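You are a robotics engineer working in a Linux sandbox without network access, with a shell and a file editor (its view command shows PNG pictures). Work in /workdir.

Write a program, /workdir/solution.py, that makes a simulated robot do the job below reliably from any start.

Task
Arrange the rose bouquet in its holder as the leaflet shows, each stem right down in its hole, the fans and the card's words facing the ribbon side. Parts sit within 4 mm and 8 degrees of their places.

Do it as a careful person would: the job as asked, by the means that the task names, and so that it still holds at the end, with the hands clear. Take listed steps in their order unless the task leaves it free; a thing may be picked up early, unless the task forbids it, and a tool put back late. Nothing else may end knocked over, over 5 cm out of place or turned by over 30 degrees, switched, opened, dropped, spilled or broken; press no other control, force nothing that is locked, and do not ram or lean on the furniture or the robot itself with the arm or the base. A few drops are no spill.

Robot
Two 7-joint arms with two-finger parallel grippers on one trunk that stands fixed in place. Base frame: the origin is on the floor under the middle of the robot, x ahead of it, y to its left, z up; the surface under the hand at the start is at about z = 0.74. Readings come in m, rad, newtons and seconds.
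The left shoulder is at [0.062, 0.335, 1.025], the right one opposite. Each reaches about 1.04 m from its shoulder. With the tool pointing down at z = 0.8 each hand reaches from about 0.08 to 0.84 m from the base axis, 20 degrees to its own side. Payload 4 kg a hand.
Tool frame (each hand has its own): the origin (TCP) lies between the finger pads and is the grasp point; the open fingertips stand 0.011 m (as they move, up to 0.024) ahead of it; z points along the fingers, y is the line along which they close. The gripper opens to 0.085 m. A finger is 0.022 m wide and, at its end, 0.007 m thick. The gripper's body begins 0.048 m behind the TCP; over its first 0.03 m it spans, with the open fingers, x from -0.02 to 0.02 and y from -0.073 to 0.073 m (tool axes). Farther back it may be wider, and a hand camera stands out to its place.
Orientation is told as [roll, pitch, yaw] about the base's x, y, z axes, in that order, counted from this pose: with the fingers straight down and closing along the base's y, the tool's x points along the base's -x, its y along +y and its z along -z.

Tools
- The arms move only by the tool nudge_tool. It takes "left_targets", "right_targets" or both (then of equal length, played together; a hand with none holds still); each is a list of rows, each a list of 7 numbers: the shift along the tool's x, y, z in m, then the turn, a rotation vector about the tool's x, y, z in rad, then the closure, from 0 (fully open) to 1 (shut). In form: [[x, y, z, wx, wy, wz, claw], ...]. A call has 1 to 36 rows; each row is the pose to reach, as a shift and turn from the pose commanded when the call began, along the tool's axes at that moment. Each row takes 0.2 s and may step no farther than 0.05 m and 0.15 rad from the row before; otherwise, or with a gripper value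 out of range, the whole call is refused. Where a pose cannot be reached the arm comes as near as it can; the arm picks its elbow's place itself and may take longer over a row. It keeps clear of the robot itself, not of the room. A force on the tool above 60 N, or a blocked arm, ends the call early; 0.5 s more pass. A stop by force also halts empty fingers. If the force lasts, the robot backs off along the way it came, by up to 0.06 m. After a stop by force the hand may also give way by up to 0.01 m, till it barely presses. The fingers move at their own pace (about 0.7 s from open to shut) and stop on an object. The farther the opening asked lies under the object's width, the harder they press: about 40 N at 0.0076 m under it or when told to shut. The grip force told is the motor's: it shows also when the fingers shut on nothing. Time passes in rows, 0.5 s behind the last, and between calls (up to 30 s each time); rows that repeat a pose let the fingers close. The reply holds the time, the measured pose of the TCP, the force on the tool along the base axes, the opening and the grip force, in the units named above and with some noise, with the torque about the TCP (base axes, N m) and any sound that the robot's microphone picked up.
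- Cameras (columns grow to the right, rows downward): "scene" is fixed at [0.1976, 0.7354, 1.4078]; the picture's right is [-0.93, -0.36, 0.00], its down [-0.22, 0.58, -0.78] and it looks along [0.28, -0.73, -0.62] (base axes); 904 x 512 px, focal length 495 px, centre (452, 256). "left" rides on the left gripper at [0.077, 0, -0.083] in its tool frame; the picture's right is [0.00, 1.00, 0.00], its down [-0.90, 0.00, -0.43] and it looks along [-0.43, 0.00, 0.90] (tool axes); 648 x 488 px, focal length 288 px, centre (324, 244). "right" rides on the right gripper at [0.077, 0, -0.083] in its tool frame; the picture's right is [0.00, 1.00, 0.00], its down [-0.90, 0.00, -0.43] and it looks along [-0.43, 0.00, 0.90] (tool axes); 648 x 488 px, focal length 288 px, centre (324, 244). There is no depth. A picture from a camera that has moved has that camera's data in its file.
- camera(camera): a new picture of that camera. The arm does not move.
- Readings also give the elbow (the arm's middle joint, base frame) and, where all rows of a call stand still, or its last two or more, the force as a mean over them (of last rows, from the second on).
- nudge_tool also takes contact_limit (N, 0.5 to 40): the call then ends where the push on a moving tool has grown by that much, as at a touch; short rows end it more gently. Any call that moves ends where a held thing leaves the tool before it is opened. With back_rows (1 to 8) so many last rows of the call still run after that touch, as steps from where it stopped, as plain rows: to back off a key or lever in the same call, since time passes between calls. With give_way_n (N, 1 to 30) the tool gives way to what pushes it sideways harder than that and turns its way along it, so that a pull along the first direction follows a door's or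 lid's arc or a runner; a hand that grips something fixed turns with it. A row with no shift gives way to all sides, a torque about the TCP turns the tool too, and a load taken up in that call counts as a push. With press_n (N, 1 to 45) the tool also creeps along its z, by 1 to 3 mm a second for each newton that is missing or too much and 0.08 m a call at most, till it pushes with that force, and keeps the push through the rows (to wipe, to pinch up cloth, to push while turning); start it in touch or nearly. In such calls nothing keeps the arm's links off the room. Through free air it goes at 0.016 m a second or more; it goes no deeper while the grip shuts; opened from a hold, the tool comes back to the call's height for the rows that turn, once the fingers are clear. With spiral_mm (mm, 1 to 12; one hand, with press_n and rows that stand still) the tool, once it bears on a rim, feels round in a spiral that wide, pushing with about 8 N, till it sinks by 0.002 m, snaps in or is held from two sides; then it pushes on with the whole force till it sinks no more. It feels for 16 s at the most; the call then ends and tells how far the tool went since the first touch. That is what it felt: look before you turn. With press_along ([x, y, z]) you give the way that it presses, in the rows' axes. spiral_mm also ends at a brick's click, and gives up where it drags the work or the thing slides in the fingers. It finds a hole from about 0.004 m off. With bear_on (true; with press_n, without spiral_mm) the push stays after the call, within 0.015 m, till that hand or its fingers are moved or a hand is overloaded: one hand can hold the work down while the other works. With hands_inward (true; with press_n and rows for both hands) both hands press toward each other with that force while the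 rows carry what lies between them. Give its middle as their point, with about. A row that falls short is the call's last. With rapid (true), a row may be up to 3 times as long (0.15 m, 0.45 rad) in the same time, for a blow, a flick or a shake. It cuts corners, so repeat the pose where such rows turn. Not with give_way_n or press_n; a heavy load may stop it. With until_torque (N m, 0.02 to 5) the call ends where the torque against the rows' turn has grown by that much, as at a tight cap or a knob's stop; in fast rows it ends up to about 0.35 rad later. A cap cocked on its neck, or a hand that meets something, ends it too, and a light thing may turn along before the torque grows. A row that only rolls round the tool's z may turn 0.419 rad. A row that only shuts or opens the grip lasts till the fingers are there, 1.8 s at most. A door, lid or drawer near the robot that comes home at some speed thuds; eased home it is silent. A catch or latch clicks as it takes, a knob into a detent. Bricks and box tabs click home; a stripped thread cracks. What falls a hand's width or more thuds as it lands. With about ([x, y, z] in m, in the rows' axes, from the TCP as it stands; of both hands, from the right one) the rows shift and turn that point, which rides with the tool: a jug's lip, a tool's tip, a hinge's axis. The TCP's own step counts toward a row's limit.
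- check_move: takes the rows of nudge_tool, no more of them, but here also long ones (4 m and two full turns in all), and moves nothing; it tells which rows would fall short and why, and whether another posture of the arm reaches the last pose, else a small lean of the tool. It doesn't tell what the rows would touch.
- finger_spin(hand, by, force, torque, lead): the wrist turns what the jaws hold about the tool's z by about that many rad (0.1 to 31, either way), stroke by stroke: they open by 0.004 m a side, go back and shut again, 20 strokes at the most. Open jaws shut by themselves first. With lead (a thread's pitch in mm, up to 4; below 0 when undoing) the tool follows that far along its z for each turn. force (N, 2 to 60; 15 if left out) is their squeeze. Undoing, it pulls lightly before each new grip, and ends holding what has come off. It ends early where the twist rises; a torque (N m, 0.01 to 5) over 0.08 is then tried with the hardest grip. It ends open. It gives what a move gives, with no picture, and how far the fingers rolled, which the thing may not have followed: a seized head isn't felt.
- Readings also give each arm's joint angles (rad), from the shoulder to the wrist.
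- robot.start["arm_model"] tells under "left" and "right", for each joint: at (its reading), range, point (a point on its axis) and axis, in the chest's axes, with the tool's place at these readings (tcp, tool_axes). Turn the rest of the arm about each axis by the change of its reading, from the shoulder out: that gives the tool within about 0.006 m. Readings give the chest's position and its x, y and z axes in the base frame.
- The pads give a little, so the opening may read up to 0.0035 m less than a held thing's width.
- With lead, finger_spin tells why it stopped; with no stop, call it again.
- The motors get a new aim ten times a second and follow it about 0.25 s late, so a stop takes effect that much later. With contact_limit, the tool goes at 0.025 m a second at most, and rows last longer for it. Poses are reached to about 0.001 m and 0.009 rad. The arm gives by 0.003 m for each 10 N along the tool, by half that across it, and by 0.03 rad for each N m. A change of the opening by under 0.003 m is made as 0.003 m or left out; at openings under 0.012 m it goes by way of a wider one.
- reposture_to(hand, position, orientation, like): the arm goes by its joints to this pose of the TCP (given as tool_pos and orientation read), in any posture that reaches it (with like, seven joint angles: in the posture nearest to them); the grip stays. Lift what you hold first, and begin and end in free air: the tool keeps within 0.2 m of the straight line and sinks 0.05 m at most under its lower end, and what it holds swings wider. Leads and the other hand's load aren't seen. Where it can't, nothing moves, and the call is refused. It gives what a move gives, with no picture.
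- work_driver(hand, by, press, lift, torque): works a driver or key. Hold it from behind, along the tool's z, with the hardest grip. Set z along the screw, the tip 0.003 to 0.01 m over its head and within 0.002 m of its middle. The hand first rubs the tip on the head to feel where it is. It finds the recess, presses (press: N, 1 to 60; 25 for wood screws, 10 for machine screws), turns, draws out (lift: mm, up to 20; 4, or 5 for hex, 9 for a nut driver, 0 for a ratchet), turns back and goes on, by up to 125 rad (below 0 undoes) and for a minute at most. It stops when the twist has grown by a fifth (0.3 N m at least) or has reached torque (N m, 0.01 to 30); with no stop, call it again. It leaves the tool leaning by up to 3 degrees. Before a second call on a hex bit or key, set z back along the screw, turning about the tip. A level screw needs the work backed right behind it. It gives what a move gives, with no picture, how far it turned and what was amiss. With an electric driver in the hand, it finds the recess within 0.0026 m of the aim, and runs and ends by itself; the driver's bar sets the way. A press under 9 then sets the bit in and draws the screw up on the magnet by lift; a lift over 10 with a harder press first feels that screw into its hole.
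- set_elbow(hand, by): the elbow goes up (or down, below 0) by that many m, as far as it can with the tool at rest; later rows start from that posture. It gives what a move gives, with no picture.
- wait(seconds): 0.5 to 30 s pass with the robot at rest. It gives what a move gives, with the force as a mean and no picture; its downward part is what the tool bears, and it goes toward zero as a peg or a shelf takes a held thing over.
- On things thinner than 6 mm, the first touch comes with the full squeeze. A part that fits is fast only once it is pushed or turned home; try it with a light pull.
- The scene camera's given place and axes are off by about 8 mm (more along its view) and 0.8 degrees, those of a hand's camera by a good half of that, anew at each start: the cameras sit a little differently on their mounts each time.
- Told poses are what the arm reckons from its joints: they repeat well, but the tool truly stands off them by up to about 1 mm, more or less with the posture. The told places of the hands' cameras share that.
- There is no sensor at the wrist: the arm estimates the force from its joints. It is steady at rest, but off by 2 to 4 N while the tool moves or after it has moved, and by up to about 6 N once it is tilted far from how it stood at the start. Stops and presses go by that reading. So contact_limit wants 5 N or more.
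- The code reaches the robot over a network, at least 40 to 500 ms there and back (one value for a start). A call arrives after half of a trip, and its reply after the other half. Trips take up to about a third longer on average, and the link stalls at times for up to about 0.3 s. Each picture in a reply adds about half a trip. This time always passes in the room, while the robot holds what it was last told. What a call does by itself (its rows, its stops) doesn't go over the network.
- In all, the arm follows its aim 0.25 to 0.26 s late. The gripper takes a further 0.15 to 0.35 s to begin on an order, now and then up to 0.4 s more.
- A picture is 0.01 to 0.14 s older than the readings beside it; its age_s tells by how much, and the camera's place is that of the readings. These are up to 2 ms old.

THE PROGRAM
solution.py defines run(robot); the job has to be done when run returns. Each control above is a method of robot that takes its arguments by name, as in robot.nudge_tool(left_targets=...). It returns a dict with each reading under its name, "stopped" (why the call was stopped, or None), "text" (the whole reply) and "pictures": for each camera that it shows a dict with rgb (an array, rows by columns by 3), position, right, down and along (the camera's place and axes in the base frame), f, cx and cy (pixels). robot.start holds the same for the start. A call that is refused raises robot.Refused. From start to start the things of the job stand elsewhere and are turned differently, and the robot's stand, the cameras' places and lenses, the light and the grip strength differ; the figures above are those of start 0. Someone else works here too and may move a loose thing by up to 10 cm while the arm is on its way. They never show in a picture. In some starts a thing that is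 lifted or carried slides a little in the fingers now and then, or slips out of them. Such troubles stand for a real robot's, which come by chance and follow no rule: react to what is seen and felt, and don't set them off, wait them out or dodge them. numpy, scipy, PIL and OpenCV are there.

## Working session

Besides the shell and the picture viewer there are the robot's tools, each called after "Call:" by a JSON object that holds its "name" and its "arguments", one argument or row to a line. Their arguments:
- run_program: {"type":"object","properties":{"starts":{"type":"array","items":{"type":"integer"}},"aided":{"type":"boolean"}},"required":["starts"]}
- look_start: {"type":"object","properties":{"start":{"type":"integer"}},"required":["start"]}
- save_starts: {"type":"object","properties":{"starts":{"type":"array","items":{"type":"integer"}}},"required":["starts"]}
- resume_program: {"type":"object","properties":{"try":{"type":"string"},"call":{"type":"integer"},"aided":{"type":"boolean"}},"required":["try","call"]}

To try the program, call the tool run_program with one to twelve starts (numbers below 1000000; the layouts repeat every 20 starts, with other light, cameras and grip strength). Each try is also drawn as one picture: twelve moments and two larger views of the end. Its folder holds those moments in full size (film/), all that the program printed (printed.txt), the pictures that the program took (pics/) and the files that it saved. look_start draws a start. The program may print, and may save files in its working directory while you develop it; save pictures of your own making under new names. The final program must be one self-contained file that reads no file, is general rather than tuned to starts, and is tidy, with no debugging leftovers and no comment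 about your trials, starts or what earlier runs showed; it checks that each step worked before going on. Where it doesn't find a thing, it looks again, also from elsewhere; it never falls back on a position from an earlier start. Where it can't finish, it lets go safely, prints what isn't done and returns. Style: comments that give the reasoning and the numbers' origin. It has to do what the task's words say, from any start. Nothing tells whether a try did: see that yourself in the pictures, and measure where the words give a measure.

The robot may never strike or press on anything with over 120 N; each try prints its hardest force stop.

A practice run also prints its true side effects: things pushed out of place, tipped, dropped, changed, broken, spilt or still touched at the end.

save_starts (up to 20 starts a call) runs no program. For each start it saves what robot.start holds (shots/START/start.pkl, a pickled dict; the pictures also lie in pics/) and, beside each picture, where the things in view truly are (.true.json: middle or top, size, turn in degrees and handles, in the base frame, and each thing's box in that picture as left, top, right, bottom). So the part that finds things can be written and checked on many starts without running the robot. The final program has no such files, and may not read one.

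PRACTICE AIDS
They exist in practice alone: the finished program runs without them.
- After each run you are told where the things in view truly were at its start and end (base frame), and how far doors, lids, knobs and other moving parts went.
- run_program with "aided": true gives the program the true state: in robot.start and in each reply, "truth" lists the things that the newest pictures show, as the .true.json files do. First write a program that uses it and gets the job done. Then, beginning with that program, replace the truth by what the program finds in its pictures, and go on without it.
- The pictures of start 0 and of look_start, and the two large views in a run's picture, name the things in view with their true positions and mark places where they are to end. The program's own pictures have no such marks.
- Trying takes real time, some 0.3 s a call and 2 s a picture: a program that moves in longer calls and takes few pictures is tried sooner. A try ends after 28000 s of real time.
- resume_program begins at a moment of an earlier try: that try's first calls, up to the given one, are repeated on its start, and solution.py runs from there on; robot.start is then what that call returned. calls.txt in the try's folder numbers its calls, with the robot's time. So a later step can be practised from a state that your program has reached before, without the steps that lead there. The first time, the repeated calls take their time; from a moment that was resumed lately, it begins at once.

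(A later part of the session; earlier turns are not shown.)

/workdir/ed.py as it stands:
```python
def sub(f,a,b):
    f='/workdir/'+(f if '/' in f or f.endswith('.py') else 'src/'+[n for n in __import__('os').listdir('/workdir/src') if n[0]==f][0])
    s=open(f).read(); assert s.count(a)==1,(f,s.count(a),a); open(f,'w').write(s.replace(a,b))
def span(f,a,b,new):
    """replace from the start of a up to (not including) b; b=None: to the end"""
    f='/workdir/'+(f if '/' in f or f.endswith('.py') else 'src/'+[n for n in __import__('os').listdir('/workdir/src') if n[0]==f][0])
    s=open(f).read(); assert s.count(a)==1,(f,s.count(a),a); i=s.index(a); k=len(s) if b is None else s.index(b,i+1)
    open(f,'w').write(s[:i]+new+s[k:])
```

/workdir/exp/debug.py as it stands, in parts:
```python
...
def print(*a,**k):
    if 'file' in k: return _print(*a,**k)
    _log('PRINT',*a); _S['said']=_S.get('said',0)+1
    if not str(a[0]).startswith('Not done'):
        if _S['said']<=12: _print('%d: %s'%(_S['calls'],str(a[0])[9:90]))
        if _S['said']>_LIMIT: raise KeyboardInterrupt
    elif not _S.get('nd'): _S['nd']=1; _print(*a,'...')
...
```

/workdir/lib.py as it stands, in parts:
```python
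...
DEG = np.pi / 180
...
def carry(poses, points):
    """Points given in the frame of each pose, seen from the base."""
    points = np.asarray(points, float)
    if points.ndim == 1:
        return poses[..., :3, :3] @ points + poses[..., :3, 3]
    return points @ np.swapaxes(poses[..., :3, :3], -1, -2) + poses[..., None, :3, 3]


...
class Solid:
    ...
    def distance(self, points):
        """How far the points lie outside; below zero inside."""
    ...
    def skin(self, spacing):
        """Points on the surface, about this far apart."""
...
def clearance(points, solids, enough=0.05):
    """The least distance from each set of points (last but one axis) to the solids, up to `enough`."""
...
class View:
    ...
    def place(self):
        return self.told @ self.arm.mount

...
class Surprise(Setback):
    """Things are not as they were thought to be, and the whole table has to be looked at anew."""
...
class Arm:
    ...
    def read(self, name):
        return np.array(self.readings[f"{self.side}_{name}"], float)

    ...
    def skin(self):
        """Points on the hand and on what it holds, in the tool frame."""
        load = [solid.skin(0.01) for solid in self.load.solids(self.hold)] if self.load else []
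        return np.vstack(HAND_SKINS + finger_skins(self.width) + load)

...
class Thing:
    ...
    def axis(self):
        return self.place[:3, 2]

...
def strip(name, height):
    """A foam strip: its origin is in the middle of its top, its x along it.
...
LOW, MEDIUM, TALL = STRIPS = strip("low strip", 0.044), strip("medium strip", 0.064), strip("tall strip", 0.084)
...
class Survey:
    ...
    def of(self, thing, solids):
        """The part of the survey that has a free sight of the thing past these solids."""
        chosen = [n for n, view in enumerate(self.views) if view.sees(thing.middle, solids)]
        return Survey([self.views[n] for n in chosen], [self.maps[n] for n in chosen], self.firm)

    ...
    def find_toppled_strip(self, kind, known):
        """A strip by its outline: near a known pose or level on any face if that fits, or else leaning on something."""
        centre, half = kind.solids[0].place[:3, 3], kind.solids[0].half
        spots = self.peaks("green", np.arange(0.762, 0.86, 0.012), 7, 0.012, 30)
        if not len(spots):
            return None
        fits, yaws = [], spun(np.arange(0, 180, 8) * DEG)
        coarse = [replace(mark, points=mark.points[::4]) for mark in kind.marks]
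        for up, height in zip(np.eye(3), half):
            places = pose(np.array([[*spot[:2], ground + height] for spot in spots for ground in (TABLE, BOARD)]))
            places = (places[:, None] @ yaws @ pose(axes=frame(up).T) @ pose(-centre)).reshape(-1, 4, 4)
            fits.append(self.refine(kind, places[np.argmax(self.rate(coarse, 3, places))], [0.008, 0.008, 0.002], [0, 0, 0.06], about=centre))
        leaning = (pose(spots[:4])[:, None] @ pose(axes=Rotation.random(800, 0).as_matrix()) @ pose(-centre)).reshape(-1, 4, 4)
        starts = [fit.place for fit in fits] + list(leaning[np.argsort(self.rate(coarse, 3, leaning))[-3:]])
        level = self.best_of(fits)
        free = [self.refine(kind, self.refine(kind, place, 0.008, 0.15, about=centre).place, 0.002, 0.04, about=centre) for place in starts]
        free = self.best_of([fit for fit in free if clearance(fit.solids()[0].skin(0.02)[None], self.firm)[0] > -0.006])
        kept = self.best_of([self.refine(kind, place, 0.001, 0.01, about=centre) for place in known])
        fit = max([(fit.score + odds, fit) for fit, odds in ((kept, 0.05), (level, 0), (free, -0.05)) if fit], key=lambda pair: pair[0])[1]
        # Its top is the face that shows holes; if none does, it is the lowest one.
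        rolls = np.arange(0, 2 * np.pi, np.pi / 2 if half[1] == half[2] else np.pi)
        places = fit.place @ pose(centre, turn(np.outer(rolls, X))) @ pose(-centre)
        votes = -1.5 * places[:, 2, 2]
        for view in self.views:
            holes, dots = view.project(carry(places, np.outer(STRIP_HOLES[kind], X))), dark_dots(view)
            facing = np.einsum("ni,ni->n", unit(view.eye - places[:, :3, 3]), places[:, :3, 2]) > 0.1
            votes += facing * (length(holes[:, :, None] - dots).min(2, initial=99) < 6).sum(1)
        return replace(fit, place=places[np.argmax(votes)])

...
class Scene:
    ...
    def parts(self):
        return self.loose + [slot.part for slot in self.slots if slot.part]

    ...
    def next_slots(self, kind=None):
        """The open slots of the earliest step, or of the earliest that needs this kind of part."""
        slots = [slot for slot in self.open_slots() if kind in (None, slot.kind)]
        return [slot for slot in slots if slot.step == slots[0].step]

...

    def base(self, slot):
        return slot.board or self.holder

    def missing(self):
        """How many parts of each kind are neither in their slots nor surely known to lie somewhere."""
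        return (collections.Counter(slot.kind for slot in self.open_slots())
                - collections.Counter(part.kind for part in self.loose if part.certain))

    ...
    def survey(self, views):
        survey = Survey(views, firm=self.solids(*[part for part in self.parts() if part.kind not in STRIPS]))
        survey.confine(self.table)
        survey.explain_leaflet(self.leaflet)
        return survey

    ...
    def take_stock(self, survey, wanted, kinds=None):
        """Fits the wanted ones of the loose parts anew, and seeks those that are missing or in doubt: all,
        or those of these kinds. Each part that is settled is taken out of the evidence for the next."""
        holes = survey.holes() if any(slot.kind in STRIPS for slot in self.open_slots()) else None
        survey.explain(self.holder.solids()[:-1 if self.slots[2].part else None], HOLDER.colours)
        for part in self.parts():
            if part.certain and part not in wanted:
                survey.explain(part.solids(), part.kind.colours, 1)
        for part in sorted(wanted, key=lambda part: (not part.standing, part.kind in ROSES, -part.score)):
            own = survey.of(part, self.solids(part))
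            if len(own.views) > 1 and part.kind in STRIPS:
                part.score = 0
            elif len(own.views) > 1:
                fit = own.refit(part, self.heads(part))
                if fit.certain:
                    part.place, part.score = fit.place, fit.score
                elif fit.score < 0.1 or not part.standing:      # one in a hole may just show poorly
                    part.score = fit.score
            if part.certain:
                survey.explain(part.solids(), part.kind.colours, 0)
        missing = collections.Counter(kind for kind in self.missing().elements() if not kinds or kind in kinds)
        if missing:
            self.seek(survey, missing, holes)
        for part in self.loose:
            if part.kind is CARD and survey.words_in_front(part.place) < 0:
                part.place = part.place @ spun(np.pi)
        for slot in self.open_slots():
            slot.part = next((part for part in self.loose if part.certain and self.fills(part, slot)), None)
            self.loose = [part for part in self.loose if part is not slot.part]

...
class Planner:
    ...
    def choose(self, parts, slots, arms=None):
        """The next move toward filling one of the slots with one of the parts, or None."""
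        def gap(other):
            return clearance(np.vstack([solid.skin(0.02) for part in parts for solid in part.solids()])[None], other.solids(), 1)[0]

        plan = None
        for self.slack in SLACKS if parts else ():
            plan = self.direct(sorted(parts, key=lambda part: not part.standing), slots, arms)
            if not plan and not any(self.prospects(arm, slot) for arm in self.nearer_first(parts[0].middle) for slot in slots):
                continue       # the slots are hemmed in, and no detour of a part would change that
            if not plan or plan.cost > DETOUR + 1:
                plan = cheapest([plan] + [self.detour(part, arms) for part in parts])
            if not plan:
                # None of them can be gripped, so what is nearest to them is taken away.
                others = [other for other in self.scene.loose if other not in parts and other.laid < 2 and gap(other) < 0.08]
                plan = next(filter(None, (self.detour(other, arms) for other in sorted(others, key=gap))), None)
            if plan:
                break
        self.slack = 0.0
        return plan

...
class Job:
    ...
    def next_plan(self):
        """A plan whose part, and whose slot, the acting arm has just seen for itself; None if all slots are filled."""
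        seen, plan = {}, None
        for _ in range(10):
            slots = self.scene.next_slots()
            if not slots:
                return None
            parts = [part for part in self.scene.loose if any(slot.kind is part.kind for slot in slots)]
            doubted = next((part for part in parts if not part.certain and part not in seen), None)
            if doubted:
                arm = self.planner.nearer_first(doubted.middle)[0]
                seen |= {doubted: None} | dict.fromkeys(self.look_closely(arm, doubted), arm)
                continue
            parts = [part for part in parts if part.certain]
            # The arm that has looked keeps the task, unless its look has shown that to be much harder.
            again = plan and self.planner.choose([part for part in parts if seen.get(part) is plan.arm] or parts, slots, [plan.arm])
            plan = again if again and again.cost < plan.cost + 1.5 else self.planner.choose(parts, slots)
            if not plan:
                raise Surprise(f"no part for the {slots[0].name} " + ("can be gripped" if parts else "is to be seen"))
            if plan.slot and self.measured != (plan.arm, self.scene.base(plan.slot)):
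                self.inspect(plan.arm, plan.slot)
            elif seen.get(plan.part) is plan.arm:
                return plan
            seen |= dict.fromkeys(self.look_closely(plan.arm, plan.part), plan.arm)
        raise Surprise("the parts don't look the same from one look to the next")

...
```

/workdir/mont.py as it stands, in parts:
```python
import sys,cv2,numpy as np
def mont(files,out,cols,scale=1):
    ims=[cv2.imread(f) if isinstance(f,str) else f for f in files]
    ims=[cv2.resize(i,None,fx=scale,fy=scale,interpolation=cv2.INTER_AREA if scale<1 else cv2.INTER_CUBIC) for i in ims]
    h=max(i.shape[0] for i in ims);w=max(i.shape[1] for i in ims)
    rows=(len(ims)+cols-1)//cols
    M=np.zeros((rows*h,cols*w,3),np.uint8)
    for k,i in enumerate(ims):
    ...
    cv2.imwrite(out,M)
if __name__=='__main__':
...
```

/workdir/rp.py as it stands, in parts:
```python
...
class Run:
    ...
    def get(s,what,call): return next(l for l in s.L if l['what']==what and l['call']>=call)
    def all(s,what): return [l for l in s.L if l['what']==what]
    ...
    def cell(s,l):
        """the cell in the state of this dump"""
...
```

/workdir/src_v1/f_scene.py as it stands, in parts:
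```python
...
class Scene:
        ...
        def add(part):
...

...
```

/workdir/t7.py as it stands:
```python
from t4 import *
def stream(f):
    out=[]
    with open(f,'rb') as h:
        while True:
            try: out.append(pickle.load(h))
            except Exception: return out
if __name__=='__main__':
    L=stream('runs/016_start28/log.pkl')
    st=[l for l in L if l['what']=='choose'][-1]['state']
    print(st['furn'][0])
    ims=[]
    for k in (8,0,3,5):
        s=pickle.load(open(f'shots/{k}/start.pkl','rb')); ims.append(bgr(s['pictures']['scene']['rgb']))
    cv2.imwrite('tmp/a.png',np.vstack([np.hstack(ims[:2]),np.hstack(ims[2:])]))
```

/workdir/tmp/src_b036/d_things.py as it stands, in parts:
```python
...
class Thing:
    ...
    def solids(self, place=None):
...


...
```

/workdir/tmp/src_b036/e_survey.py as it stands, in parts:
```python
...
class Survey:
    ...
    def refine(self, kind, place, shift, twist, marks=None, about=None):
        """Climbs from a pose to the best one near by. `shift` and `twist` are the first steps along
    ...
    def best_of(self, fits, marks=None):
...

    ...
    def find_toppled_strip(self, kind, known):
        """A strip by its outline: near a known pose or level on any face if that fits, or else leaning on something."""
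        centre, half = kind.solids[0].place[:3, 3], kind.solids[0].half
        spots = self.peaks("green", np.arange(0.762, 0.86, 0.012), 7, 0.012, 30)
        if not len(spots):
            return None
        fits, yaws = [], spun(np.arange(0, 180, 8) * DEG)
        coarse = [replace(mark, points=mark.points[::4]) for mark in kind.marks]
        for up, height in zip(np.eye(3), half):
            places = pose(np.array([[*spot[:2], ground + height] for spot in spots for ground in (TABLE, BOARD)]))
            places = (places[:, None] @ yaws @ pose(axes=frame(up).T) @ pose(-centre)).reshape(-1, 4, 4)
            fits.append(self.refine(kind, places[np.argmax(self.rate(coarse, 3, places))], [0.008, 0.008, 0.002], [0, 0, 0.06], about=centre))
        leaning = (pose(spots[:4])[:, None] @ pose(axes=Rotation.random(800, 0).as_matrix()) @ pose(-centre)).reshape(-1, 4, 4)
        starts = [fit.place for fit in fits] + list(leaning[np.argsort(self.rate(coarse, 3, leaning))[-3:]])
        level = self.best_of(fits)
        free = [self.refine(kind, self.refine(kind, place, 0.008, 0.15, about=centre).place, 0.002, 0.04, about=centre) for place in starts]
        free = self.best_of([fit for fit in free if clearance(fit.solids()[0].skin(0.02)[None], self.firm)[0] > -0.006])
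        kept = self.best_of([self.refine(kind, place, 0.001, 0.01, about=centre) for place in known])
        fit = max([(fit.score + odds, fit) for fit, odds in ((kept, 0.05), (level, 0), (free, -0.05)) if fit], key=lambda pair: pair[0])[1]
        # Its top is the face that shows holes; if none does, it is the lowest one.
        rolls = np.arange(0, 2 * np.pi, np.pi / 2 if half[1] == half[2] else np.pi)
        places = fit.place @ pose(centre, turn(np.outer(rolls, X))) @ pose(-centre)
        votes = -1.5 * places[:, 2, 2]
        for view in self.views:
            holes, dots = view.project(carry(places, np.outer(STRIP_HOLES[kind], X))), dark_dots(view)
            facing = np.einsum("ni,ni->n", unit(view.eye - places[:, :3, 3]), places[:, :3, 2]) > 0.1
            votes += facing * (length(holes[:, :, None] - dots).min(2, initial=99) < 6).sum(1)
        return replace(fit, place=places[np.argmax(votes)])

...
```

```bash
cd /workdir; grep -E "choose|medium|mediu|PRINT|look_closely" runs/036_start188/trace.txt | cut -c1-170 | awk '$1<960 || $1!~/^[0-9]/' | head -70
```

```text
                    NEW mediu@[0.417 0.343 0.78 ] t0 s0.94
  81   83.6  > choose 1
  81   83.6  < choose left low s@[0.343 0.342 0.769] t0 s0.95 slant 0 w0.044 cost 0.7 -> low strip [0.7s]
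  93  127.2  > look_closely left low s@[0.343 0.342 0.769] t0 s0.95
                    NEW mediu@[0.417 0.343 0.779] t0 s0.92
 105  141.1  > choose 1
 105  141.1  < choose left low s@[0.343 0.342 0.769] t0 s0.93 slant 0 w0.044 cost 0.7 -> low strip [0.6s]
 130  186.1  > choose 1
 130  186.1  < choose left mediu@[0.417 0.343 0.779] t0 s0.92 slant 0 w0.044 cost 0.1 -> medium strip [0.7s]
 139  198.4  > look_closely left mediu@[0.417 0.343 0.779] t0 s0.92
                    NEW mediu@[0.417 0.343 0.779] t0 s0.92 [0.1s]
 151  212.5  > choose 1
 151  212.5  < choose left mediu@[0.417 0.343 0.779] t0 s0.92 slant 0 w0.044 cost 0.1 -> medium strip [0.6s]
 151  212.5  > pick medium strip [0.417  0.3427 0.819 ]
 156  217.3   < still_there True 1.00 mediu@[0.417 0.343 0.779] t0 s0.92 [0.1s]
 162  230.1  < gauge_strip tip [ 0.2  0.  -2.2] tilt [-0.2  0. ] mediu@[0.417 0.342 0.847] t0 s0.00 [0.1s]
 162  230.1  > seat medium strip goal [0.4622 0.0566 0.81  ]
 164  234.3  PRINT Setback: the left arm was stopped on its way: stopped in row 14 (left hand): the held thing left the tool; the commanded pose is now the measured one
                    NEW mediu@[0.47  0.079 0.782] t85 s0.82 [5.3s]
 238  301.9  > choose 1
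 238  301.9  < choose right white@[ 0.367 -0.061  0.757] t83 s0.89 slant -90 w0.041 cost 2.8 -> LAY [2.2s]
 238  301.9  > look_closely right white@[ 0.367 -0.061  0.757] t83 s0.89
 252  328.3  > choose 1
 252  328.3  < choose right white@[ 0.367 -0.062  0.758] t83 s0.93 slant -75 w0.041 cost 2.6 -> LAY [1.5s]
 271  367.7  > choose 1
 271  367.7  < choose None [0.7s]
 271  367.7  PRINT Setback: no part for the medium strip can be gripped
                    NEW mediu@[0.472 0.08  0.781] t96 s0.84 [4.8s]
 340  430.9  > choose 1
 340  430.9  < choose None [0.6s]
 340  430.9  PRINT Setback: no part for the medium strip can be gripped
                    NEW mediu@[0.47  0.08  0.782] t84 s0.80 [4.6s]
 406  499.3  > choose 1
 406  499.3  < choose None [0.6s]
 406  499.3  PRINT Setback: no part for the medium strip can be gripped
                    NEW mediu@[0.47  0.079 0.782] t94 s0.86 [4.6s]
 475  571.8  > choose 1
 475  571.8  < choose None [0.8s]
 475  571.8  PRINT Setback: no part for the medium strip can be gripped
                    NEW mediu@[0.47  0.079 0.781] t95 s0.78 [5.1s]
 537  636.3  > choose 1
 537  636.3  < choose None [0.8s]
 537  636.3  PRINT Setback: no part for the medium strip can be gripped
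                    NEW mediu@[0.471 0.08  0.784] t94 s0.83 [4.6s]
 605  711.1  > choose 1
 605  711.1  < choose None [0.8s]
 605  711.1  PRINT Setback: no part for the medium strip can be gripped
                    NEW mediu@[0.471 0.08  0.783] t86 s0.83 [4.5s]
 673  782.0  > choose 1
 673  782.0  < choose None [0.6s]
 673  782.0  PRINT Setback: no part for the medium strip can be gripped
                    NEW mediu@[0.471 0.079 0.784] t93 s0.79 [4.1s]
 741  853.5  > choose 1
 741  853.5  < choose None [0.7s]
 741  853.5  PRINT Setback: no part for the medium strip can be gripped
                    NEW mediu@[0.471 0.079 0.784] t93 s0.83 [4.8s]
 812  928.6  > choose 1
 812  928.6  < choose None [0.7s]
 812  928.6  PRINT Setback: no part for the medium strip can be gripped
                    NEW mediu@[0.471 0.076 0.789] t94 s0.86 [4.9s]
 883 1005.9  > choose 1
 883 1005.9  < choose left mediu@[0.471 0.076 0.789] t94 s0.86 slant -90 w0.064 cost 9.7 -> LAY [0.5s]
 883 1005.9  > look_closely left mediu@[0.471 0.076 0.789] t94 s0.86
                    NEW mediu@[0.471 0.078 0.792] t93 s0.88 [0.7s]
 898 1030.9  > choose 1
 898 1030.9  < choose left mediu@[0.471 0.078 0.792] t93 s0.88 slant -90 w0.064 cost 6.8 -> LAY [0.6s]
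 898 1030.9  > pick medium strip [0.5217 0.0906 0.8255]
 903 1040.6   < still_there True 0.89 mediu@[0.471 0.078 0.792] t93 s0.88 [0.1s]
 914 1070.8  < lay_down mediu@[0.461 0.616 0.844] t90 s1.00 [2.2s]
 914 1070.8  > choose 1
```

```bash
cd /workdir; for f in runs/0[23]*/trace.txt; do n=$(grep -E "NEW (low s|mediu|tall )" $f | grep -vcE " t[0-4] "); [ "$n" != 0 ] && echo $f $n $(grep -E "NEW (low s|mediu|tall )" $f | grep -vE " t[0-4] " | head -1 | cut -c20-110); done
```

```text
runs/020_start53/trace.txt 3 NEW low s@[0.447 0.551 0.757] t155 s0.84 err[-1.9 7.7 -9.1] tt2 [0.6s]
runs/020_start62/trace.txt 3 NEW low s@[0.433 0.561 0.714] t131 s0.86 err[ 25.1 8.3 -48.4] tt90 [0.6s]
runs/021_start102/trace.txt 10 NEW mediu@[0.383 0.249 0.769] t90 s0.80 err[-41.9 -2.9 -11.2] tt0
runs/027_start144/trace.txt 1 NEW tall @[0.445 0.217 0.784] t6 s0.85 err[-6.8 -3.2 -6.2] tt0 [1.0s]
runs/027_start145/trace.txt 4 NEW tall @[0.528 0.473 0.788] t5 s0.75 err[-0.6 2.3 -0.6] tt4 [0.5s]
runs/029_start158/trace.txt 2 NEW mediu@[ 0.445 -0.052 0.78 ] t90 s0.68 err[-0.8 21.5 1.7] tt0
runs/036_start188/trace.txt 13 NEW mediu@[0.47 0.079 0.782] t85 s0.82 [5.3s]
```

```bash
cd /workdir; cp lib.py tmp/lib_old.py; cat > tmp/t188.py <<'EOF'
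import sys; sys.path.insert(0,'/workdir')
from rp import *
import time
for name,lo,hi in [('036_start188',200,900),('021_start102',0,3000),('027_start145',0,3000),('029_start158',0,3000),('027_start144',0,3000)]:
    if len(sys.argv)>1 and name not in sys.argv[1:]: continue
    try: r=Run(name)
    except Exception as e: print(name,'ERR',e); continue
    st=r.all('stock'); n=0
    lines=open(f'/workdir/runs/{name}/trace.txt').read().split('\n'); calls=set(); cur=0
    for ln in lines:
        if ln[:4].strip().isdigit(): cur=int(ln[:4])
        elif 'NEW ' in ln and any(k in ln for k in ('low s','mediu','tall ')) and not any(f' t{i} ' in ln for i in range(4)): calls.add(cur)
    for l in [l for l in st if l['call'] in calls and lo<l['call']<hi][:11]:
        c=r.cell(l); sc=c.scene; V=r.of(l); t0=time.time()
        wanted=[sc.loose[i] for i in l['wanted']]
        sc.take_stock(sc.survey(V),wanted,set(STRIPS))
        out=[]
        for p in sc.loose:
            if p.kind in STRIPS and p.axis[2]<0.998:
                cen=carry(p.place,-p.kind.size/2*Z)
                tr=min([t for t in r.truth if p.kind.name.split()[0] in t['name']],key=lambda t:-t['n'],default=None)
                out.append(f"{p.kind.name[:4]} {cen.round(3)} pitch {np.arcsin(abs(p.place[2,0]))/DEG:.0f} t{np.arccos(p.axis[2])/DEG:.0f} s{p.score:.2f} "+(f"true {np.round(tr['centre'],3)} {tr.get('tilt')}" if tr else ''))
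        print(name,l['call'],len(V),' | '.join(out),'%.0fs'%(time.time()-t0))
EOF
time python3 tmp/t188.py 2>&1 | tail -32
```

```text
036_start188 605 20 medi [0.471 0.08  0.784] pitch 8 t94 s0.83  6s
036_start188 673 20 medi [0.471 0.08  0.783] pitch 7 t86 s0.83  6s
036_start188 741 20 medi [0.471 0.079 0.784] pitch 7 t93 s0.79  5s
036_start188 812 20 medi [0.471 0.079 0.784] pitch 7 t93 s0.83  6s
036_start188 883 20 medi [0.471 0.076 0.789] pitch 10 t94 s0.86  7s
036_start188 898 4 medi [0.471 0.078 0.792] pitch 14 t93 s0.88  1s
021_start102 85 3  0s
021_start102 126 3 low  [0.458 0.271 0.754] pitch 0 t180 s0.72 true [0.351 0.248 0.77 ] 0 | medi [0.381 0.251 0.757] pitch 0 t92 s0.81 true [0.425 0.252 0.78 ] 0 1s
021_start102 232 3  0s
021_start102 259 3 medi [0.371 0.318 0.725] pitch 74 t99 s0.86 true [0.424 0.263 0.78 ] 0 | low  [0.435 0.238 0.778] pitch 53 t122 s0.00 true [0.34  0.249 0.77 ] 0 1s
021_start102 288 3 low  [0.32  0.222 0.667] pitch 76 t104 s0.80 true [0.34  0.249 0.77 ] 0 | medi [0.366 0.31  0.721] pitch 82 t91 s0.72 true [0.424 0.263 0.78 ] 0 1s
021_start102 310 3 low  [0.32  0.222 0.667] pitch 76 t104 s0.80 true [0.34  0.247 0.77 ] 0 | medi [0.367 0.3   0.721] pitch 83 t96 s0.00 true [0.426 0.259 0.78 ] 0 1s
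021_start102 332 3 low  [0.32  0.222 0.667] pitch 76 t104 s0.80 true [0.34  0.247 0.77 ] 0 | medi [0.307 0.311 0.764] pitch 0 t90 s0.00 true [0.426 0.259 0.78 ] 0 1s
021_start102 354 3 low  [0.32  0.222 0.667] pitch 76 t104 s0.80 true [0.34  0.247 0.77 ] 0 | medi [0.376 0.295 0.718] pitch 79 t93 s0.72 true [0.426 0.257 0.78 ] 0 1s
027_start145 73 20 tall [0.528 0.472 0.79 ] pitch 4 t4 s0.82 true [0.528 0.471 0.789] 4 2s
027_start145 201 20 tall [0.529 0.472 0.79 ] pitch 4 t4 s0.92 true [0.529 0.471 0.789] 4 4s
027_start145 225 3 tall [0.528 0.473 0.789] pitch 5 t5 s0.75 true [0.529 0.471 0.789] 4 1s
027_start145 336 20 tall [0.529 0.472 0.789] pitch 4 t4 s0.93 true [0.529 0.471 0.789] 4 4s
027_start145 406 20 tall [0.529 0.472 0.789] pitch 4 t4 s0.96 true [0.529 0.471 0.789] 4 3s
027_start145 473 20 tall [0.527 0.475 0.787] pitch 7 t7 s0.86 true [0.529 0.471 0.789] 4 5s
027_start145 1266 20 tall [0.501 0.487 0.789] pitch 4 t4 s0.93 true [0.501 0.486 0.789] 4 4s
027_start145 1365 20 tall [0.501 0.487 0.789] pitch 4 t4 s0.95 true [0.501 0.486 0.789] 4 4s
027_start145 1793 20 tall [0.501 0.487 0.789] pitch 4 t4 s0.94 true [0.501 0.486 0.789] 4 3s
027_start145 2581 20 tall [0.501 0.487 0.789] pitch 4 t4 s0.91 true [0.501 0.486 0.789] 4 3s
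027_start145 2652 20 tall [0.501 0.487 0.789] pitch 4 t4 s0.95 true [0.501 0.486 0.789] 4 3s
029_start158 208 20 medi [ 0.445 -0.052  0.78 ] pitch 0 t90 s0.68 true [ 0.446 -0.074  0.778] 0 5s
029_start158 1422 20 medi [ 0.445 -0.052  0.78 ] pitch 0 t90 s0.00 true [ 0.446 -0.074  0.778] 0 | low  [ 0.449 -0.033  0.756] pitch 0 t180 s0.64 true [ 0.446 -0.025  0.768] 0 8s
027_start144 622 4 tall [0.445 0.217 0.784] pitch 2 t5 s0.83 true [0.452 0.22  0.79 ] 0 1s
027_start144 1014 4 tall [0.441 0.218 0.785] pitch 2 t5 s0.86 true [0.448 0.221 0.79 ] 0 1s
027_start144 1620 4 tall [0.443 0.219 0.787] pitch 0 t4 s0.89 true [0.447 0.22  0.79 ] 0 1s
027_start144 1667 4 tall [0.442 0.219 0.787] pitch 1 t4 s0.86 true [0.447 0.22  0.79 ] 0 1s
027_start144 1721 4 tall [0.443 0.219 0.787] pitch 0 t4 s0.86 true [0.447 0.221 0.79 ] 0 1s
real	2m14.477s
user	2m12.221s
sys	0m4.270s
```

```bash
cd /workdir; python3 - <<'EOF'
from ed import *
sub('f','''        missing = collections.Counter(kind for kind in self.missing().elements() if not kinds or kind in kinds)
        if missing:
''','''        missing = collections.Counter(kind for kind in self.missing().elements() if not kinds or kind in kinds)
        if missing:
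            survey.firm = self.firm_solids()      # a strip that is sought anew is not in its own way
''')
sub('f','''    def base(self, slot):
''','''    def firm_solids(self):
        """The furniture and the strips: what the other parts may lie on."""
        return self.solids(*[part for part in self.parts() if part.kind not in STRIPS or not part.certain])

    def base(self, slot):
''')
sub('f','''firm=self.solids(*[part for part in self.parts() if part.kind not in STRIPS]))''','''firm=self.firm_solids())''')
sub('e','''        starts = [fit.place for fit in fits] + list(leaning''','''        starts = known + [fit.place for fit in fits] + list(leaning''')
sub('j','''        seen, plan = {}, None
''','''        seen, plan, stuck = {}, None, False
''')
sub('j','''if not part.certain and part not in seen), None)''','''if (stuck or not part.certain) and part not in seen), None)''')
sub('j','''            if not plan:
                raise Surprise(f"no part for the {slots[0].name} " + ("can be gripped" if parts else "is to be seen"))
''','''            if not plan and (stuck or not parts):
                raise Surprise(f"no part for the {slots[0].name} " + ("can be gripped" if parts else "is to be seen"))
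            if not plan:
                stuck = True       # from close by, a part may prove to lie better than it seemed
                continue
''')
EOF
grep -n "certain" src/d_things.py | head; python3 build.py lib; time python3 tmp/t188.py 036_start188 027_start145 027_start144 029_start158 2>&1 | tail -32
```

```text
127:    def certain(self):
036_start188 238 20 medi [0.47  0.079 0.782] pitch 6 t85 s0.82  6s
036_start188 340 20 medi [0.472 0.08  0.781] pitch 4 t96 s0.84  5s
036_start188 406 20 medi [0.471 0.08  0.78 ] pitch 5 t85 s0.79  6s
036_start188 475 20 medi [0.471 0.079 0.782] pitch 7 t93 s0.85  6s
036_start188 537 20 medi [0.47  0.078 0.798] pitch 15 t101 s0.91  6s
036_start188 605 20 medi [0.471 0.081 0.784] pitch 8 t94 s0.83  6s
036_start188 673 20 medi [0.471 0.081 0.783] pitch 7 t86 s0.82  5s
036_start188 741 20 medi [0.47  0.078 0.798] pitch 15 t100 s0.91  5s
036_start188 812 20 medi [0.471 0.079 0.784] pitch 7 t93 s0.83  6s
036_start188 883 20 medi [0.471 0.076 0.787] pitch 9 t93 s0.85  6s
036_start188 898 4 medi [0.47  0.079 0.795] pitch 16 t94 s0.91  1s
027_start145 73 20 tall [0.528 0.472 0.79 ] pitch 4 t4 s0.82 true [0.528 0.471 0.789] 4 1s
027_start145 201 20 tall [0.529 0.472 0.79 ] pitch 4 t4 s0.92 true [0.529 0.471 0.789] 4 4s
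027_start145 225 3 tall [0.528 0.473 0.788] pitch 5 t5 s0.75 true [0.529 0.471 0.789] 4 1s
027_start145 336 20 tall [0.529 0.472 0.789] pitch 4 t4 s0.93 true [0.529 0.471 0.789] 4 4s
027_start145 406 20 tall [0.529 0.472 0.789] pitch 4 t4 s0.96 true [0.529 0.471 0.789] 4 3s
027_start145 473 20 tall [0.527 0.478 0.785] pitch 8 t9 s0.84 true [0.529 0.471 0.789] 4 6s
027_start145 1266 20 tall [0.501 0.487 0.789] pitch 4 t4 s0.93 true [0.501 0.486 0.789] 4 4s
027_start145 1365 20 tall [0.501 0.487 0.789] pitch 4 t4 s0.95 true [0.501 0.486 0.789] 4 4s
027_start145 1793 20 tall [0.501 0.487 0.789] pitch 4 t4 s0.94 true [0.501 0.486 0.789] 4 3s
027_start145 2581 20 tall [0.501 0.487 0.789] pitch 4 t4 s0.91 true [0.501 0.486 0.789] 4 4s
027_start145 2652 20 tall [0.501 0.487 0.789] pitch 4 t4 s0.95 true [0.501 0.486 0.789] 4 4s
029_start158 208 20 medi [ 0.445 -0.052  0.78 ] pitch 0 t90 s0.68 true [ 0.446 -0.074  0.778] 0 5s
029_start158 1422 20 medi [ 0.449 -0.042  0.773] pitch 4 t86 s0.61 true [ 0.446 -0.074  0.778] 0 10s
027_start144 622 4 tall [0.445 0.216 0.784] pitch 2 t5 s0.86 true [0.452 0.22  0.79 ] 0 1s
027_start144 1014 4 tall [0.441 0.217 0.785] pitch 2 t5 s0.86 true [0.448 0.221 0.79 ] 0 1s
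027_start144 1620 4 tall [0.443 0.219 0.787] pitch 0 t4 s0.89 true [0.447 0.22  0.79 ] 0 1s
027_start144 1667 4 tall [0.442 0.219 0.787] pitch 1 t4 s0.86 true [0.447 0.22  0.79 ] 0 1s
027_start144 1721 4 tall [0.443 0.219 0.787] pitch 1 t4 s0.86 true [0.447 0.221 0.79 ] 0 1s
real	2m0.862s
user	2m4.245s
sys	0m3.805s
```

```bash
cd /workdir; sed -i 's|^        fit = max(\[(fit.score + odds, fit) for fit, odds in ((kept, 0.05)|        print("   ", [(n, round(f.score,2), carry(f.place,centre).round(3).tolist(), round(np.arcsin(abs(f.place[2,0]))/DEG)) for n,f in (("kept",kept),("level",level),("free",free)) if f])\n&|' lib.py; time python3 tmp/t188.py 036_start188 027_start145 2>&1 | grep kept\\\|level | cut -c1-200
```

```text
real	1m39.042s
user	1m41.575s
sys	0m3.563s
```

```bash
cd /workdir; grep -n "kept" lib.py; head -20 t7.py; cat build.py
```

```text
571:            tools, kept = self.forward(way[:MOST_ROWS - 1])[0], self.keeps_to(way[:MOST_ROWS - 1], solids)
576:            count = int(np.argmin(np.r_[fits & kept, False]))
583:                if not stopped and (not kept[:count + 1].all() or np.abs(self.angles - way[count - 1]).max() > 0.6):
959:NEUTRAL = 128                            # evidence is kept in bytes, from 0 (against) to 255 (for)
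1033:    What is crimson is kept apart, since the narrow end of a fan's leaf would pass for its stick."""
1356:        kept = self.best_of([self.refine(kind, place, 0.001, 0.01, about=centre) for place in known])
1357:        fit = max([(fit.score + odds, fit) for fit, odds in ((kept, 0.05), (level, 0), (free, -0.05)) if fit], key=lambda pair: pair[0])[1]
from t4 import *
def stream(f):
    out=[]
    with open(f,'rb') as h:
        while True:
            try: out.append(pickle.load(h))
            except Exception: return out
if __name__=='__main__':
    L=stream('runs/016_start28/log.pkl')
    st=[l for l in L if l['what']=='choose'][-1]['state']
    print(st['furn'][0])
    ims=[]
    for k in (8,0,3,5):
        s=pickle.load(open(f'shots/{k}/start.pkl','rb')); ims.append(bgr(s['pictures']['scene']['rgb']))
    cv2.imwrite('tmp/a.png',np.vstack([np.hstack(ims[:2]),np.hstack(ims[2:])]))
"""build.py [exp file]: src/*.py -> lib.py (always) and solution.py (plus the experiment's run, if given)"""
import sys,glob,os
os.chdir('/workdir')
text=''.join(open(f).read() for f in sorted(glob.glob('src/*.py')))
open('lib.py','w').write(text)
if len(sys.argv)>1 and sys.argv[1]=='lib': sys.exit()
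for f in sys.argv[1:]: text+='\n\n'+open(f).read()
open('solution.py','w').write(text)
print(len(text.splitlines()),'lines')
```

```bash
cd /workdir; cp src/e_survey.py tmp/e_keep.py; python3 - <<'EOF'
from ed import *
sub('e','''        fit = max([(fit.score + odds''','''        print("   ", [(n, round(f.score,2), carry(f.place,centre).round(3).tolist(), round(np.arcsin(abs(f.place[2,0]))/DEG)) for n,f in (("kept",kept),("level",level),("free",free)) if f])
        fit = max([(fit.score + odds''')
EOF
python3 build.py lib; cp tmp/e_keep.py src/e_survey.py; grep -c '"kept"' lib.py; time python3 tmp/t188.py 036_start188 2>&1 | cut -c1-200
```

```text
1
036_start188 238 20 medi [0.47  0.079 0.782] pitch 6 t85 s0.82  6s
036_start188 340 20 medi [0.472 0.08  0.781] pitch 4 t96 s0.84  5s
036_start188 406 20 medi [0.471 0.08  0.78 ] pitch 5 t85 s0.79  5s
036_start188 475 20 medi [0.471 0.079 0.782] pitch 7 t93 s0.85  5s
036_start188 537 20 medi [0.47  0.078 0.798] pitch 15 t101 s0.91  6s
036_start188 605 20 medi [0.471 0.081 0.784] pitch 8 t94 s0.83  5s
036_start188 673 20 medi [0.471 0.081 0.783] pitch 7 t86 s0.82  5s
036_start188 741 20 medi [0.47  0.078 0.798] pitch 15 t100 s0.91  5s
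036_start188 812 20 medi [0.471 0.079 0.784] pitch 7 t93 s0.83  5s
036_start188 883 20 medi [0.471 0.076 0.787] pitch 9 t93 s0.85  5s
036_start188 898 4 medi [0.47  0.079 0.795] pitch 16 t94 s0.91  1s
real	0m58.641s
user	1m1.009s
sys	0m1.801s
```

```bash
cd /workdir; head -12 t4.py; grep -c '"kept"' lib.py; grep -rn "build" t*.py off.py ev.py 2>/dev/null | head
```

```text
from off import *
KINDS={k.name:k for k in (RED,PINK,WHITE,EUCALYPTUS,CARD,FAN,LOW,MEDIUM,TALL,HOLDER,RACK,TRAY,LEAFLET,TABLE_TOP)}
def setup(k):
    cell=Cell(FakeRobot(k)); sc=cell.scene
    F=[Thing(KINDS[n],p,s,st) for n,p,s,st in pickle.load(open(f'/workdir/tmp/found{k}.pkl','rb'))]
    sc.table,sc.leaflet,rack,sc.holder,tray=F[:5]; sc.loose=F[5:]; sc.boards=[rack,tray]
    return cell,sc
def slant(g): return round(np.arctan2(-g.place[0,2],-g.place[2,2])/DEG)
def setq(arm,q):
    T=arm.forward(q)[0][0]; r=arm.readings; s=arm.side
    r[s+'_joint angles']=np.array(q); r[s+'_tool_pos']=T[:3,3]; r[s+'_orientation']=Rotation.from_matrix(T[:3,:3]@TOOL_AT_REST).as_euler('xyz')
def after(arm,v): setq(arm,arm.converge(shifted(v.tool,v.way_out)[None],arm.converge(v.tool[None],v.posture,10)[0],10)[0][0])
0
off.py:3:subprocess.run([sys.executable,'/workdir/build.py','lib'])
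```

```bash
cd /workdir; python3 - <<'EOF'
from ed import *
sub('e','''        fit = max([(fit.score + odds''','''        print("   ", [(n, round(f.score,2), carry(f.place,centre).round(3).tolist(), round(np.arcsin(abs(f.place[2,0]))/DEG)) for n,f in (("kept",kept),("level",level),("free",free)) if f])
        fit = max([(fit.score + odds''')
EOF
time python3 tmp/t188.py 036_start188 027_start145 2>&1 | grep -v "^03\|^02" | cut -c1-200; cp tmp/e_keep.py src/e_survey.py
```

```text
    [('level', 0.78, [0.47, 0.079, 0.779], 0), ('free', 0.83, [0.47, 0.079, 0.782], 6)]
    [('kept', 0.81, [0.472, 0.08, 0.781], 4), ('level', 0.77, [0.47, 0.082, 0.778], 0), ('free', 0.82, [0.472, 0.081, 0.781], 4)]
    [('kept', 0.79, [0.471, 0.08, 0.78], 5), ('level', 0.76, [0.47, 0.081, 0.778], 0), ('free', 0.81, [0.47, 0.08, 0.783], 6)]
    [('kept', 0.86, [0.471, 0.079, 0.782], 7), ('level', 0.81, [0.469, 0.084, 0.773], 0), ('free', 0.87, [0.469, 0.079, 0.779], 7)]
    [('kept', 0.8, [0.47, 0.08, 0.783], 6), ('level', 0.76, [0.47, 0.082, 0.775], 0), ('free', 0.91, [0.47, 0.078, 0.798], 15)]
    [('kept', 0.84, [0.471, 0.081, 0.784], 8), ('level', 0.8, [0.47, 0.079, 0.78], 0), ('free', 0.9, [0.47, 0.079, 0.797], 15)]
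    [('kept', 0.82, [0.471, 0.081, 0.783], 7), ('level', 0.78, [0.469, 0.086, 0.78], 0), ('free', 0.9, [0.47, 0.078, 0.798], 16)]
    [('kept', 0.79, [0.47, 0.079, 0.783], 7), ('level', 0.77, [0.469, 0.078, 0.781], 0), ('free', 0.91, [0.47, 0.078, 0.798], 15)]
    [('kept', 0.84, [0.471, 0.079, 0.784], 7), ('level', 0.81, [0.47, 0.081, 0.784], 0), ('free', 0.9, [0.471, 0.078, 0.799], 15)]
    [('kept', 0.84, [0.471, 0.076, 0.787], 9), ('level', 0.73, [0.468, 0.079, 0.776], 0), ('free', 0.92, [0.47, 0.078, 0.798], 15)]
    [('kept', 0.91, [0.47, 0.079, 0.795], 16), ('level', 0.87, [0.47, 0.082, 0.768], 0)]
    [('kept', 0.75, [0.528, 0.473, 0.788], 5), ('level', 0.72, [0.528, 0.473, 0.785], 0), ('free', 0.75, [0.529, 0.473, 0.788], 4)]
    [('kept', 0.83, [0.527, 0.478, 0.785], 8), ('level', 0.73, [0.527, 0.475, 0.783], 0), ('free', 0.66, [0.536, 0.424, 0.859], 81)]
real	1m36.161s
user	1m39.887s
sys	0m3.083s
```

```bash
cd /workdir; python3 - <<'EOF'
from ed import *
sub('e','''((kept, 0.05), (level, 0), (free, -0.05))''','''((kept, 0.02), (level, 0), (free, -0.04))''')
EOF
cp src/e_survey.py tmp/e_keep.py; python3 - <<'EOF'
from ed import *
sub('e','''        fit = max([(fit.score + odds''','''        print("   ", [(n, round(f.score,2), carry(f.place,centre).round(3).tolist(), round(np.arcsin(abs(f.place[2,0]))/DEG)) for n,f in (("kept",kept),("level",level),("free",free)) if f], [(round(f.score,2), carry(f.place,centre).round(3).tolist(), round(clearance(f.solids()[0].skin(0.02)[None], self.firm)[0],4)) for f in allfree])
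        fit = max([(fit.score + odds''')
sub('e','''        free = self.best_of([fit for fit in free if''','''        allfree = free
        free = self.best_of([fit for fit in free if''')
EOF
cat > tmp/t188b.py <<'EOF'
import sys; sys.path.insert(0,'/workdir')
from rp import *
r=Run('036_start188'); V=r.of(r.get('stock',898))
for call in (252,406,475):
    l=r.get('stock',call); c=r.cell(l); sc=c.scene
    p=next(p for p in sc.loose if p.kind is MEDIUM)
    sc.take_stock(sc.survey(V),[p],{MEDIUM})
    p=next(p for p in sc.loose if p.kind is MEDIUM)
    pl=Planner(c).choose([p],sc.next_slots())
    print(call,carry(p.place,-p.kind.size/2*Z).round(3),p.score,pl and (pl.part.kind.name,pl.cost))
EOF
python3 tmp/t188b.py; cp tmp/e_keep.py src/e_survey.py
```

```text
    [('kept', 0.87, [0.471, 0.078, 0.788], 11), ('level', 0.87, [0.47, 0.082, 0.768], 0)] [(0.89, [0.468, 0.089, 0.784], np.float64(-0.0126)), (0.66, [0.494, 0.095, 0.809], np.float64(-0.0418)), (0.87, [0.47, 0.075, 0.761], np.float64(-0.0328)), (0.92, [0.469, 0.087, 0.782], np.float64(-0.0125)), (0.92, [0.468, 0.087, 0.782], np.float64(-0.0241)), (0.92, [0.465, 0.084, 0.766], np.float64(-0.0491)), (0.92, [0.469, 0.085, 0.776], np.float64(-0.0335))]
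252 [0.471 0.078 0.788] 0.8740436434745789 ('white rose', np.float64(2.7605413698754733))
    [('kept', 0.88, [0.472, 0.078, 0.787], 13), ('level', 0.87, [0.47, 0.082, 0.768], 0)] [(0.89, [0.468, 0.089, 0.784], np.float64(-0.0116)), (0.91, [0.492, 0.078, 0.719], np.float64(-0.0995)), (0.87, [0.47, 0.075, 0.761], np.float64(-0.0328)), (0.92, [0.469, 0.087, 0.782], np.float64(-0.0125)), (0.92, [0.468, 0.087, 0.782], np.float64(-0.0241)), (0.92, [0.465, 0.084, 0.766], np.float64(-0.0491)), (0.92, [0.469, 0.085, 0.776], np.float64(-0.0335))]
406 [0.472 0.078 0.787] 0.8825196027755737 None
    [('kept', 0.87, [0.47, 0.077, 0.788], 11), ('level', 0.87, [0.47, 0.082, 0.768], 0)] [(0.9, [0.468, 0.089, 0.784], np.float64(-0.0114)), (0.66, [0.494, 0.095, 0.809], np.float64(-0.0418)), (0.87, [0.47, 0.075, 0.761], np.float64(-0.0328)), (0.92, [0.469, 0.087, 0.782], np.float64(-0.0125)), (0.92, [0.468, 0.087, 0.782], np.float64(-0.0241)), (0.92, [0.465, 0.084, 0.766], np.float64(-0.0491)), (0.92, [0.469, 0.085, 0.776], np.float64(-0.0335))]
475 [0.47  0.077 0.788] 0.8726863861083984 ('medium strip', np.float64(9.46122945623193))
```

```bash
cd /workdir; python3 - <<'EOF'
from ed import *
span('e','''        level = self.best_of(fits)
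''','''        # Its top is the face that shows holes''','''        free = [self.refine(kind, self.refine(kind, place, 0.008, 0.15, about=centre).place, 0.002, 0.04, about=centre) for place in starts]
        kept = self.best_of([self.refine(kind, place, 0.001, 0.01, about=centre) for place in known])
        walls = np.vstack([solid.skin(0.02) for solid in self.firm if solid.half.max() < 0.15])

        def clear(fit):
            """Whether it lies in nothing firm, and no thin wall runs through it."""
            body = fit.solids()[0]
            return min(clearance(body.skin(0.02)[None], self.firm)[0], body.distance(walls).min() + 0.002) > -0.006

        options = (kept, 0.02), (self.best_of(filter(clear, fits)), 0), (self.best_of(filter(clear, free)), -0.04), (self.best_of(fits), -0.2)
        fit = max([(fit.score + odds, fit) for fit, odds in options if fit], key=lambda pair: pair[0])[1]
''')
EOF
grep -n -A32 "def find_toppled_strip" src/e_survey.py; python3 tmp/t188b.py;  time python3 tmp/t188.py 036_start188 027_start145 027_start144 029_start158 2>&1 | tail -32
```

```text
388:    def find_toppled_strip(self, kind, known):
389-        """A strip by its outline: near a known pose or level on any face if that fits, or else leaning on something."""
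390-        centre, half = kind.solids[0].place[:3, 3], kind.solids[0].half
391-        spots = self.peaks("green", np.arange(0.762, 0.86, 0.012), 7, 0.012, 30)
392-        if not len(spots):
393-            return None
394-        fits, yaws = [], spun(np.arange(0, 180, 8) * DEG)
395-        coarse = [replace(mark, points=mark.points[::4]) for mark in kind.marks]
396-        for up, height in zip(np.eye(3), half):
397-            places = pose(np.array([[*spot[:2], ground + height] for spot in spots for ground in (TABLE, BOARD)]))
398-            places = (places[:, None] @ yaws @ pose(axes=frame(up).T) @ pose(-centre)).reshape(-1, 4, 4)
399-            fits.append(self.refine(kind, places[np.argmax(self.rate(coarse, 3, places))], [0.008, 0.008, 0.002], [0, 0, 0.06], about=centre))
400-        leaning = (pose(spots[:4])[:, None] @ pose(axes=Rotation.random(800, 0).as_matrix()) @ pose(-centre)).reshape(-1, 4, 4)
401-        starts = known + [fit.place for fit in fits] + list(leaning[np.argsort(self.rate(coarse, 3, leaning))[-3:]])
402-        free = [self.refine(kind, self.refine(kind, place, 0.008, 0.15, about=centre).place, 0.002, 0.04, about=centre) for place in starts]
403-        kept = self.best_of([self.refine(kind, place, 0.001, 0.01, about=centre) for place in known])
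404-        walls = np.vstack([solid.skin(0.02) for solid in self.firm if solid.half.max() < 0.15])
405-
406-        def clear(fit):
407-            """Whether it lies in nothing firm, and no thin wall runs through it."""
408-            body = fit.solids()[0]
409-            return min(clearance(body.skin(0.02)[None], self.firm)[0], body.distance(walls).min() + 0.002) > -0.006
410-
411-        options = (kept, 0.02), (self.best_of(filter(clear, fits)), 0), (self.best_of(filter(clear, free)), -0.04), (self.best_of(fits), -0.2)
412-        fit = max([(fit.score + odds, fit) for fit, odds in options if fit], key=lambda pair: pair[0])[1]
413-        # Its top is the face that shows holes; if none does, it is the lowest one.
414-        rolls = np.arange(0, 2 * np.pi, np.pi / 2 if half[1] == half[2] else np.pi)
415-        places = fit.place @ pose(centre, turn(np.outer(rolls, X))) @ pose(-centre)
416-        votes = -1.5 * places[:, 2, 2]
417-        for view in self.views:
418-            holes, dots = view.project(carry(places, np.outer(STRIP_HOLES[kind], X))), dark_dots(view)
419-            facing = np.einsum("ni,ni->n", unit(view.eye - places[:, :3, 3]), places[:, :3, 2]) > 0.1
420-            votes += facing * (length(holes[:, :, None] - dots).min(2, initial=99) < 6).sum(1)
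252 [0.471 0.078 0.788] 0.8740436434745789 ('white rose', np.float64(2.7605413698754733))
406 [0.472 0.078 0.787] 0.8825196027755737 None
475 [0.47  0.077 0.788] 0.8726863861083984 ('medium strip', np.float64(9.46122945623193))
/workdir/tmp/t188.py:22: RuntimeWarning: invalid value encountered in arccos
  out.append(f"{p.kind.name[:4]} {cen.round(3)} pitch {np.arcsin(abs(p.place[2,0]))/DEG:.0f} t{np.arccos(p.axis[2])/DEG:.0f} s{p.score:.2f} "+(f"true {np.round(tr['centre'],3)} {tr.get('tilt')}" if tr else ''))
036_start188 238 20 medi [0.47  0.079 0.779] pitch 0 tnan s0.76  6s
036_start188 340 20 medi [0.472 0.08  0.781] pitch 4 t96 s0.84  6s
036_start188 406 20 medi [0.471 0.08  0.78 ] pitch 5 t85 s0.79  6s
036_start188 475 20 medi [0.471 0.079 0.782] pitch 7 t93 s0.85  6s
036_start188 537 20 medi [0.47  0.08  0.783] pitch 6 t96 s0.79  5s
036_start188 605 20 medi [0.471 0.081 0.784] pitch 8 t94 s0.83  5s
036_start188 673 20 medi [0.471 0.081 0.783] pitch 7 t86 s0.82  5s
036_start188 741 20 medi [0.47  0.079 0.783] pitch 7 t94 s0.79  5s
036_start188 812 20 medi [0.471 0.079 0.784] pitch 7 t93 s0.83  5s
036_start188 883 20 medi [0.471 0.076 0.787] pitch 9 t93 s0.85  5s
036_start188 898 4 medi [0.47  0.079 0.795] pitch 16 t94 s0.91  1s
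027_start145 73 20 tall [0.528 0.472 0.79 ] pitch 4 t4 s0.82 true [0.528 0.471 0.789] 4 1s
027_start145 201 20 tall [0.529 0.472 0.79 ] pitch 4 t4 s0.92 true [0.529 0.471 0.789] 4 4s
027_start145 225 3 tall [0.528 0.473 0.788] pitch 5 t5 s0.75 true [0.529 0.471 0.789] 4 1s
027_start145 336 20 tall [0.529 0.472 0.789] pitch 4 t4 s0.93 true [0.529 0.471 0.789] 4 4s
027_start145 406 20 tall [0.529 0.472 0.789] pitch 4 t4 s0.96 true [0.529 0.471 0.789] 4 3s
027_start145 473 20 tall [0.527 0.478 0.785] pitch 8 t9 s0.84 true [0.529 0.471 0.789] 4 5s
027_start145 1266 20 tall [0.501 0.487 0.789] pitch 4 t4 s0.93 true [0.501 0.486 0.789] 4 3s
027_start145 1365 20 tall [0.501 0.487 0.789] pitch 4 t4 s0.95 true [0.501 0.486 0.789] 4 3s
027_start145 1793 20 tall [0.501 0.487 0.789] pitch 4 t4 s0.94 true [0.501 0.486 0.789] 4 3s
027_start145 2581 20 tall [0.501 0.487 0.789] pitch 4 t4 s0.91 true [0.501 0.486 0.789] 4 3s
027_start145 2652 20 tall [0.501 0.487 0.789] pitch 4 t4 s0.95 true [0.501 0.486 0.789] 4 3s
029_start158 208 20 medi [ 0.445 -0.052  0.78 ] pitch 0 t90 s0.68 true [ 0.446 -0.074  0.778] 0 5s
029_start158 1422 20 medi [ 0.449 -0.042  0.773] pitch 4 t86 s0.61 true [ 0.446 -0.074  0.778] 0 8s
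027_start144 622 4 tall [0.445 0.216 0.784] pitch 2 t5 s0.86 true [0.452 0.22  0.79 ] 0 1s
027_start144 1014 4 tall [0.441 0.217 0.785] pitch 2 t5 s0.86 true [0.448 0.221 0.79 ] 0 1s
027_start144 1620 4 tall [0.443 0.219 0.787] pitch 0 t4 s0.89 true [0.447 0.22  0.79 ] 0 1s
027_start144 1667 4 tall [0.442 0.219 0.787] pitch 1 t4 s0.86 true [0.447 0.22  0.79 ] 0 1s
027_start144 1721 4 tall [0.443 0.219 0.787] pitch 1 t4 s0.86 true [0.447 0.221 0.79 ] 0 1s
real	1m54.244s
user	1m58.395s
sys	0m3.501s
```

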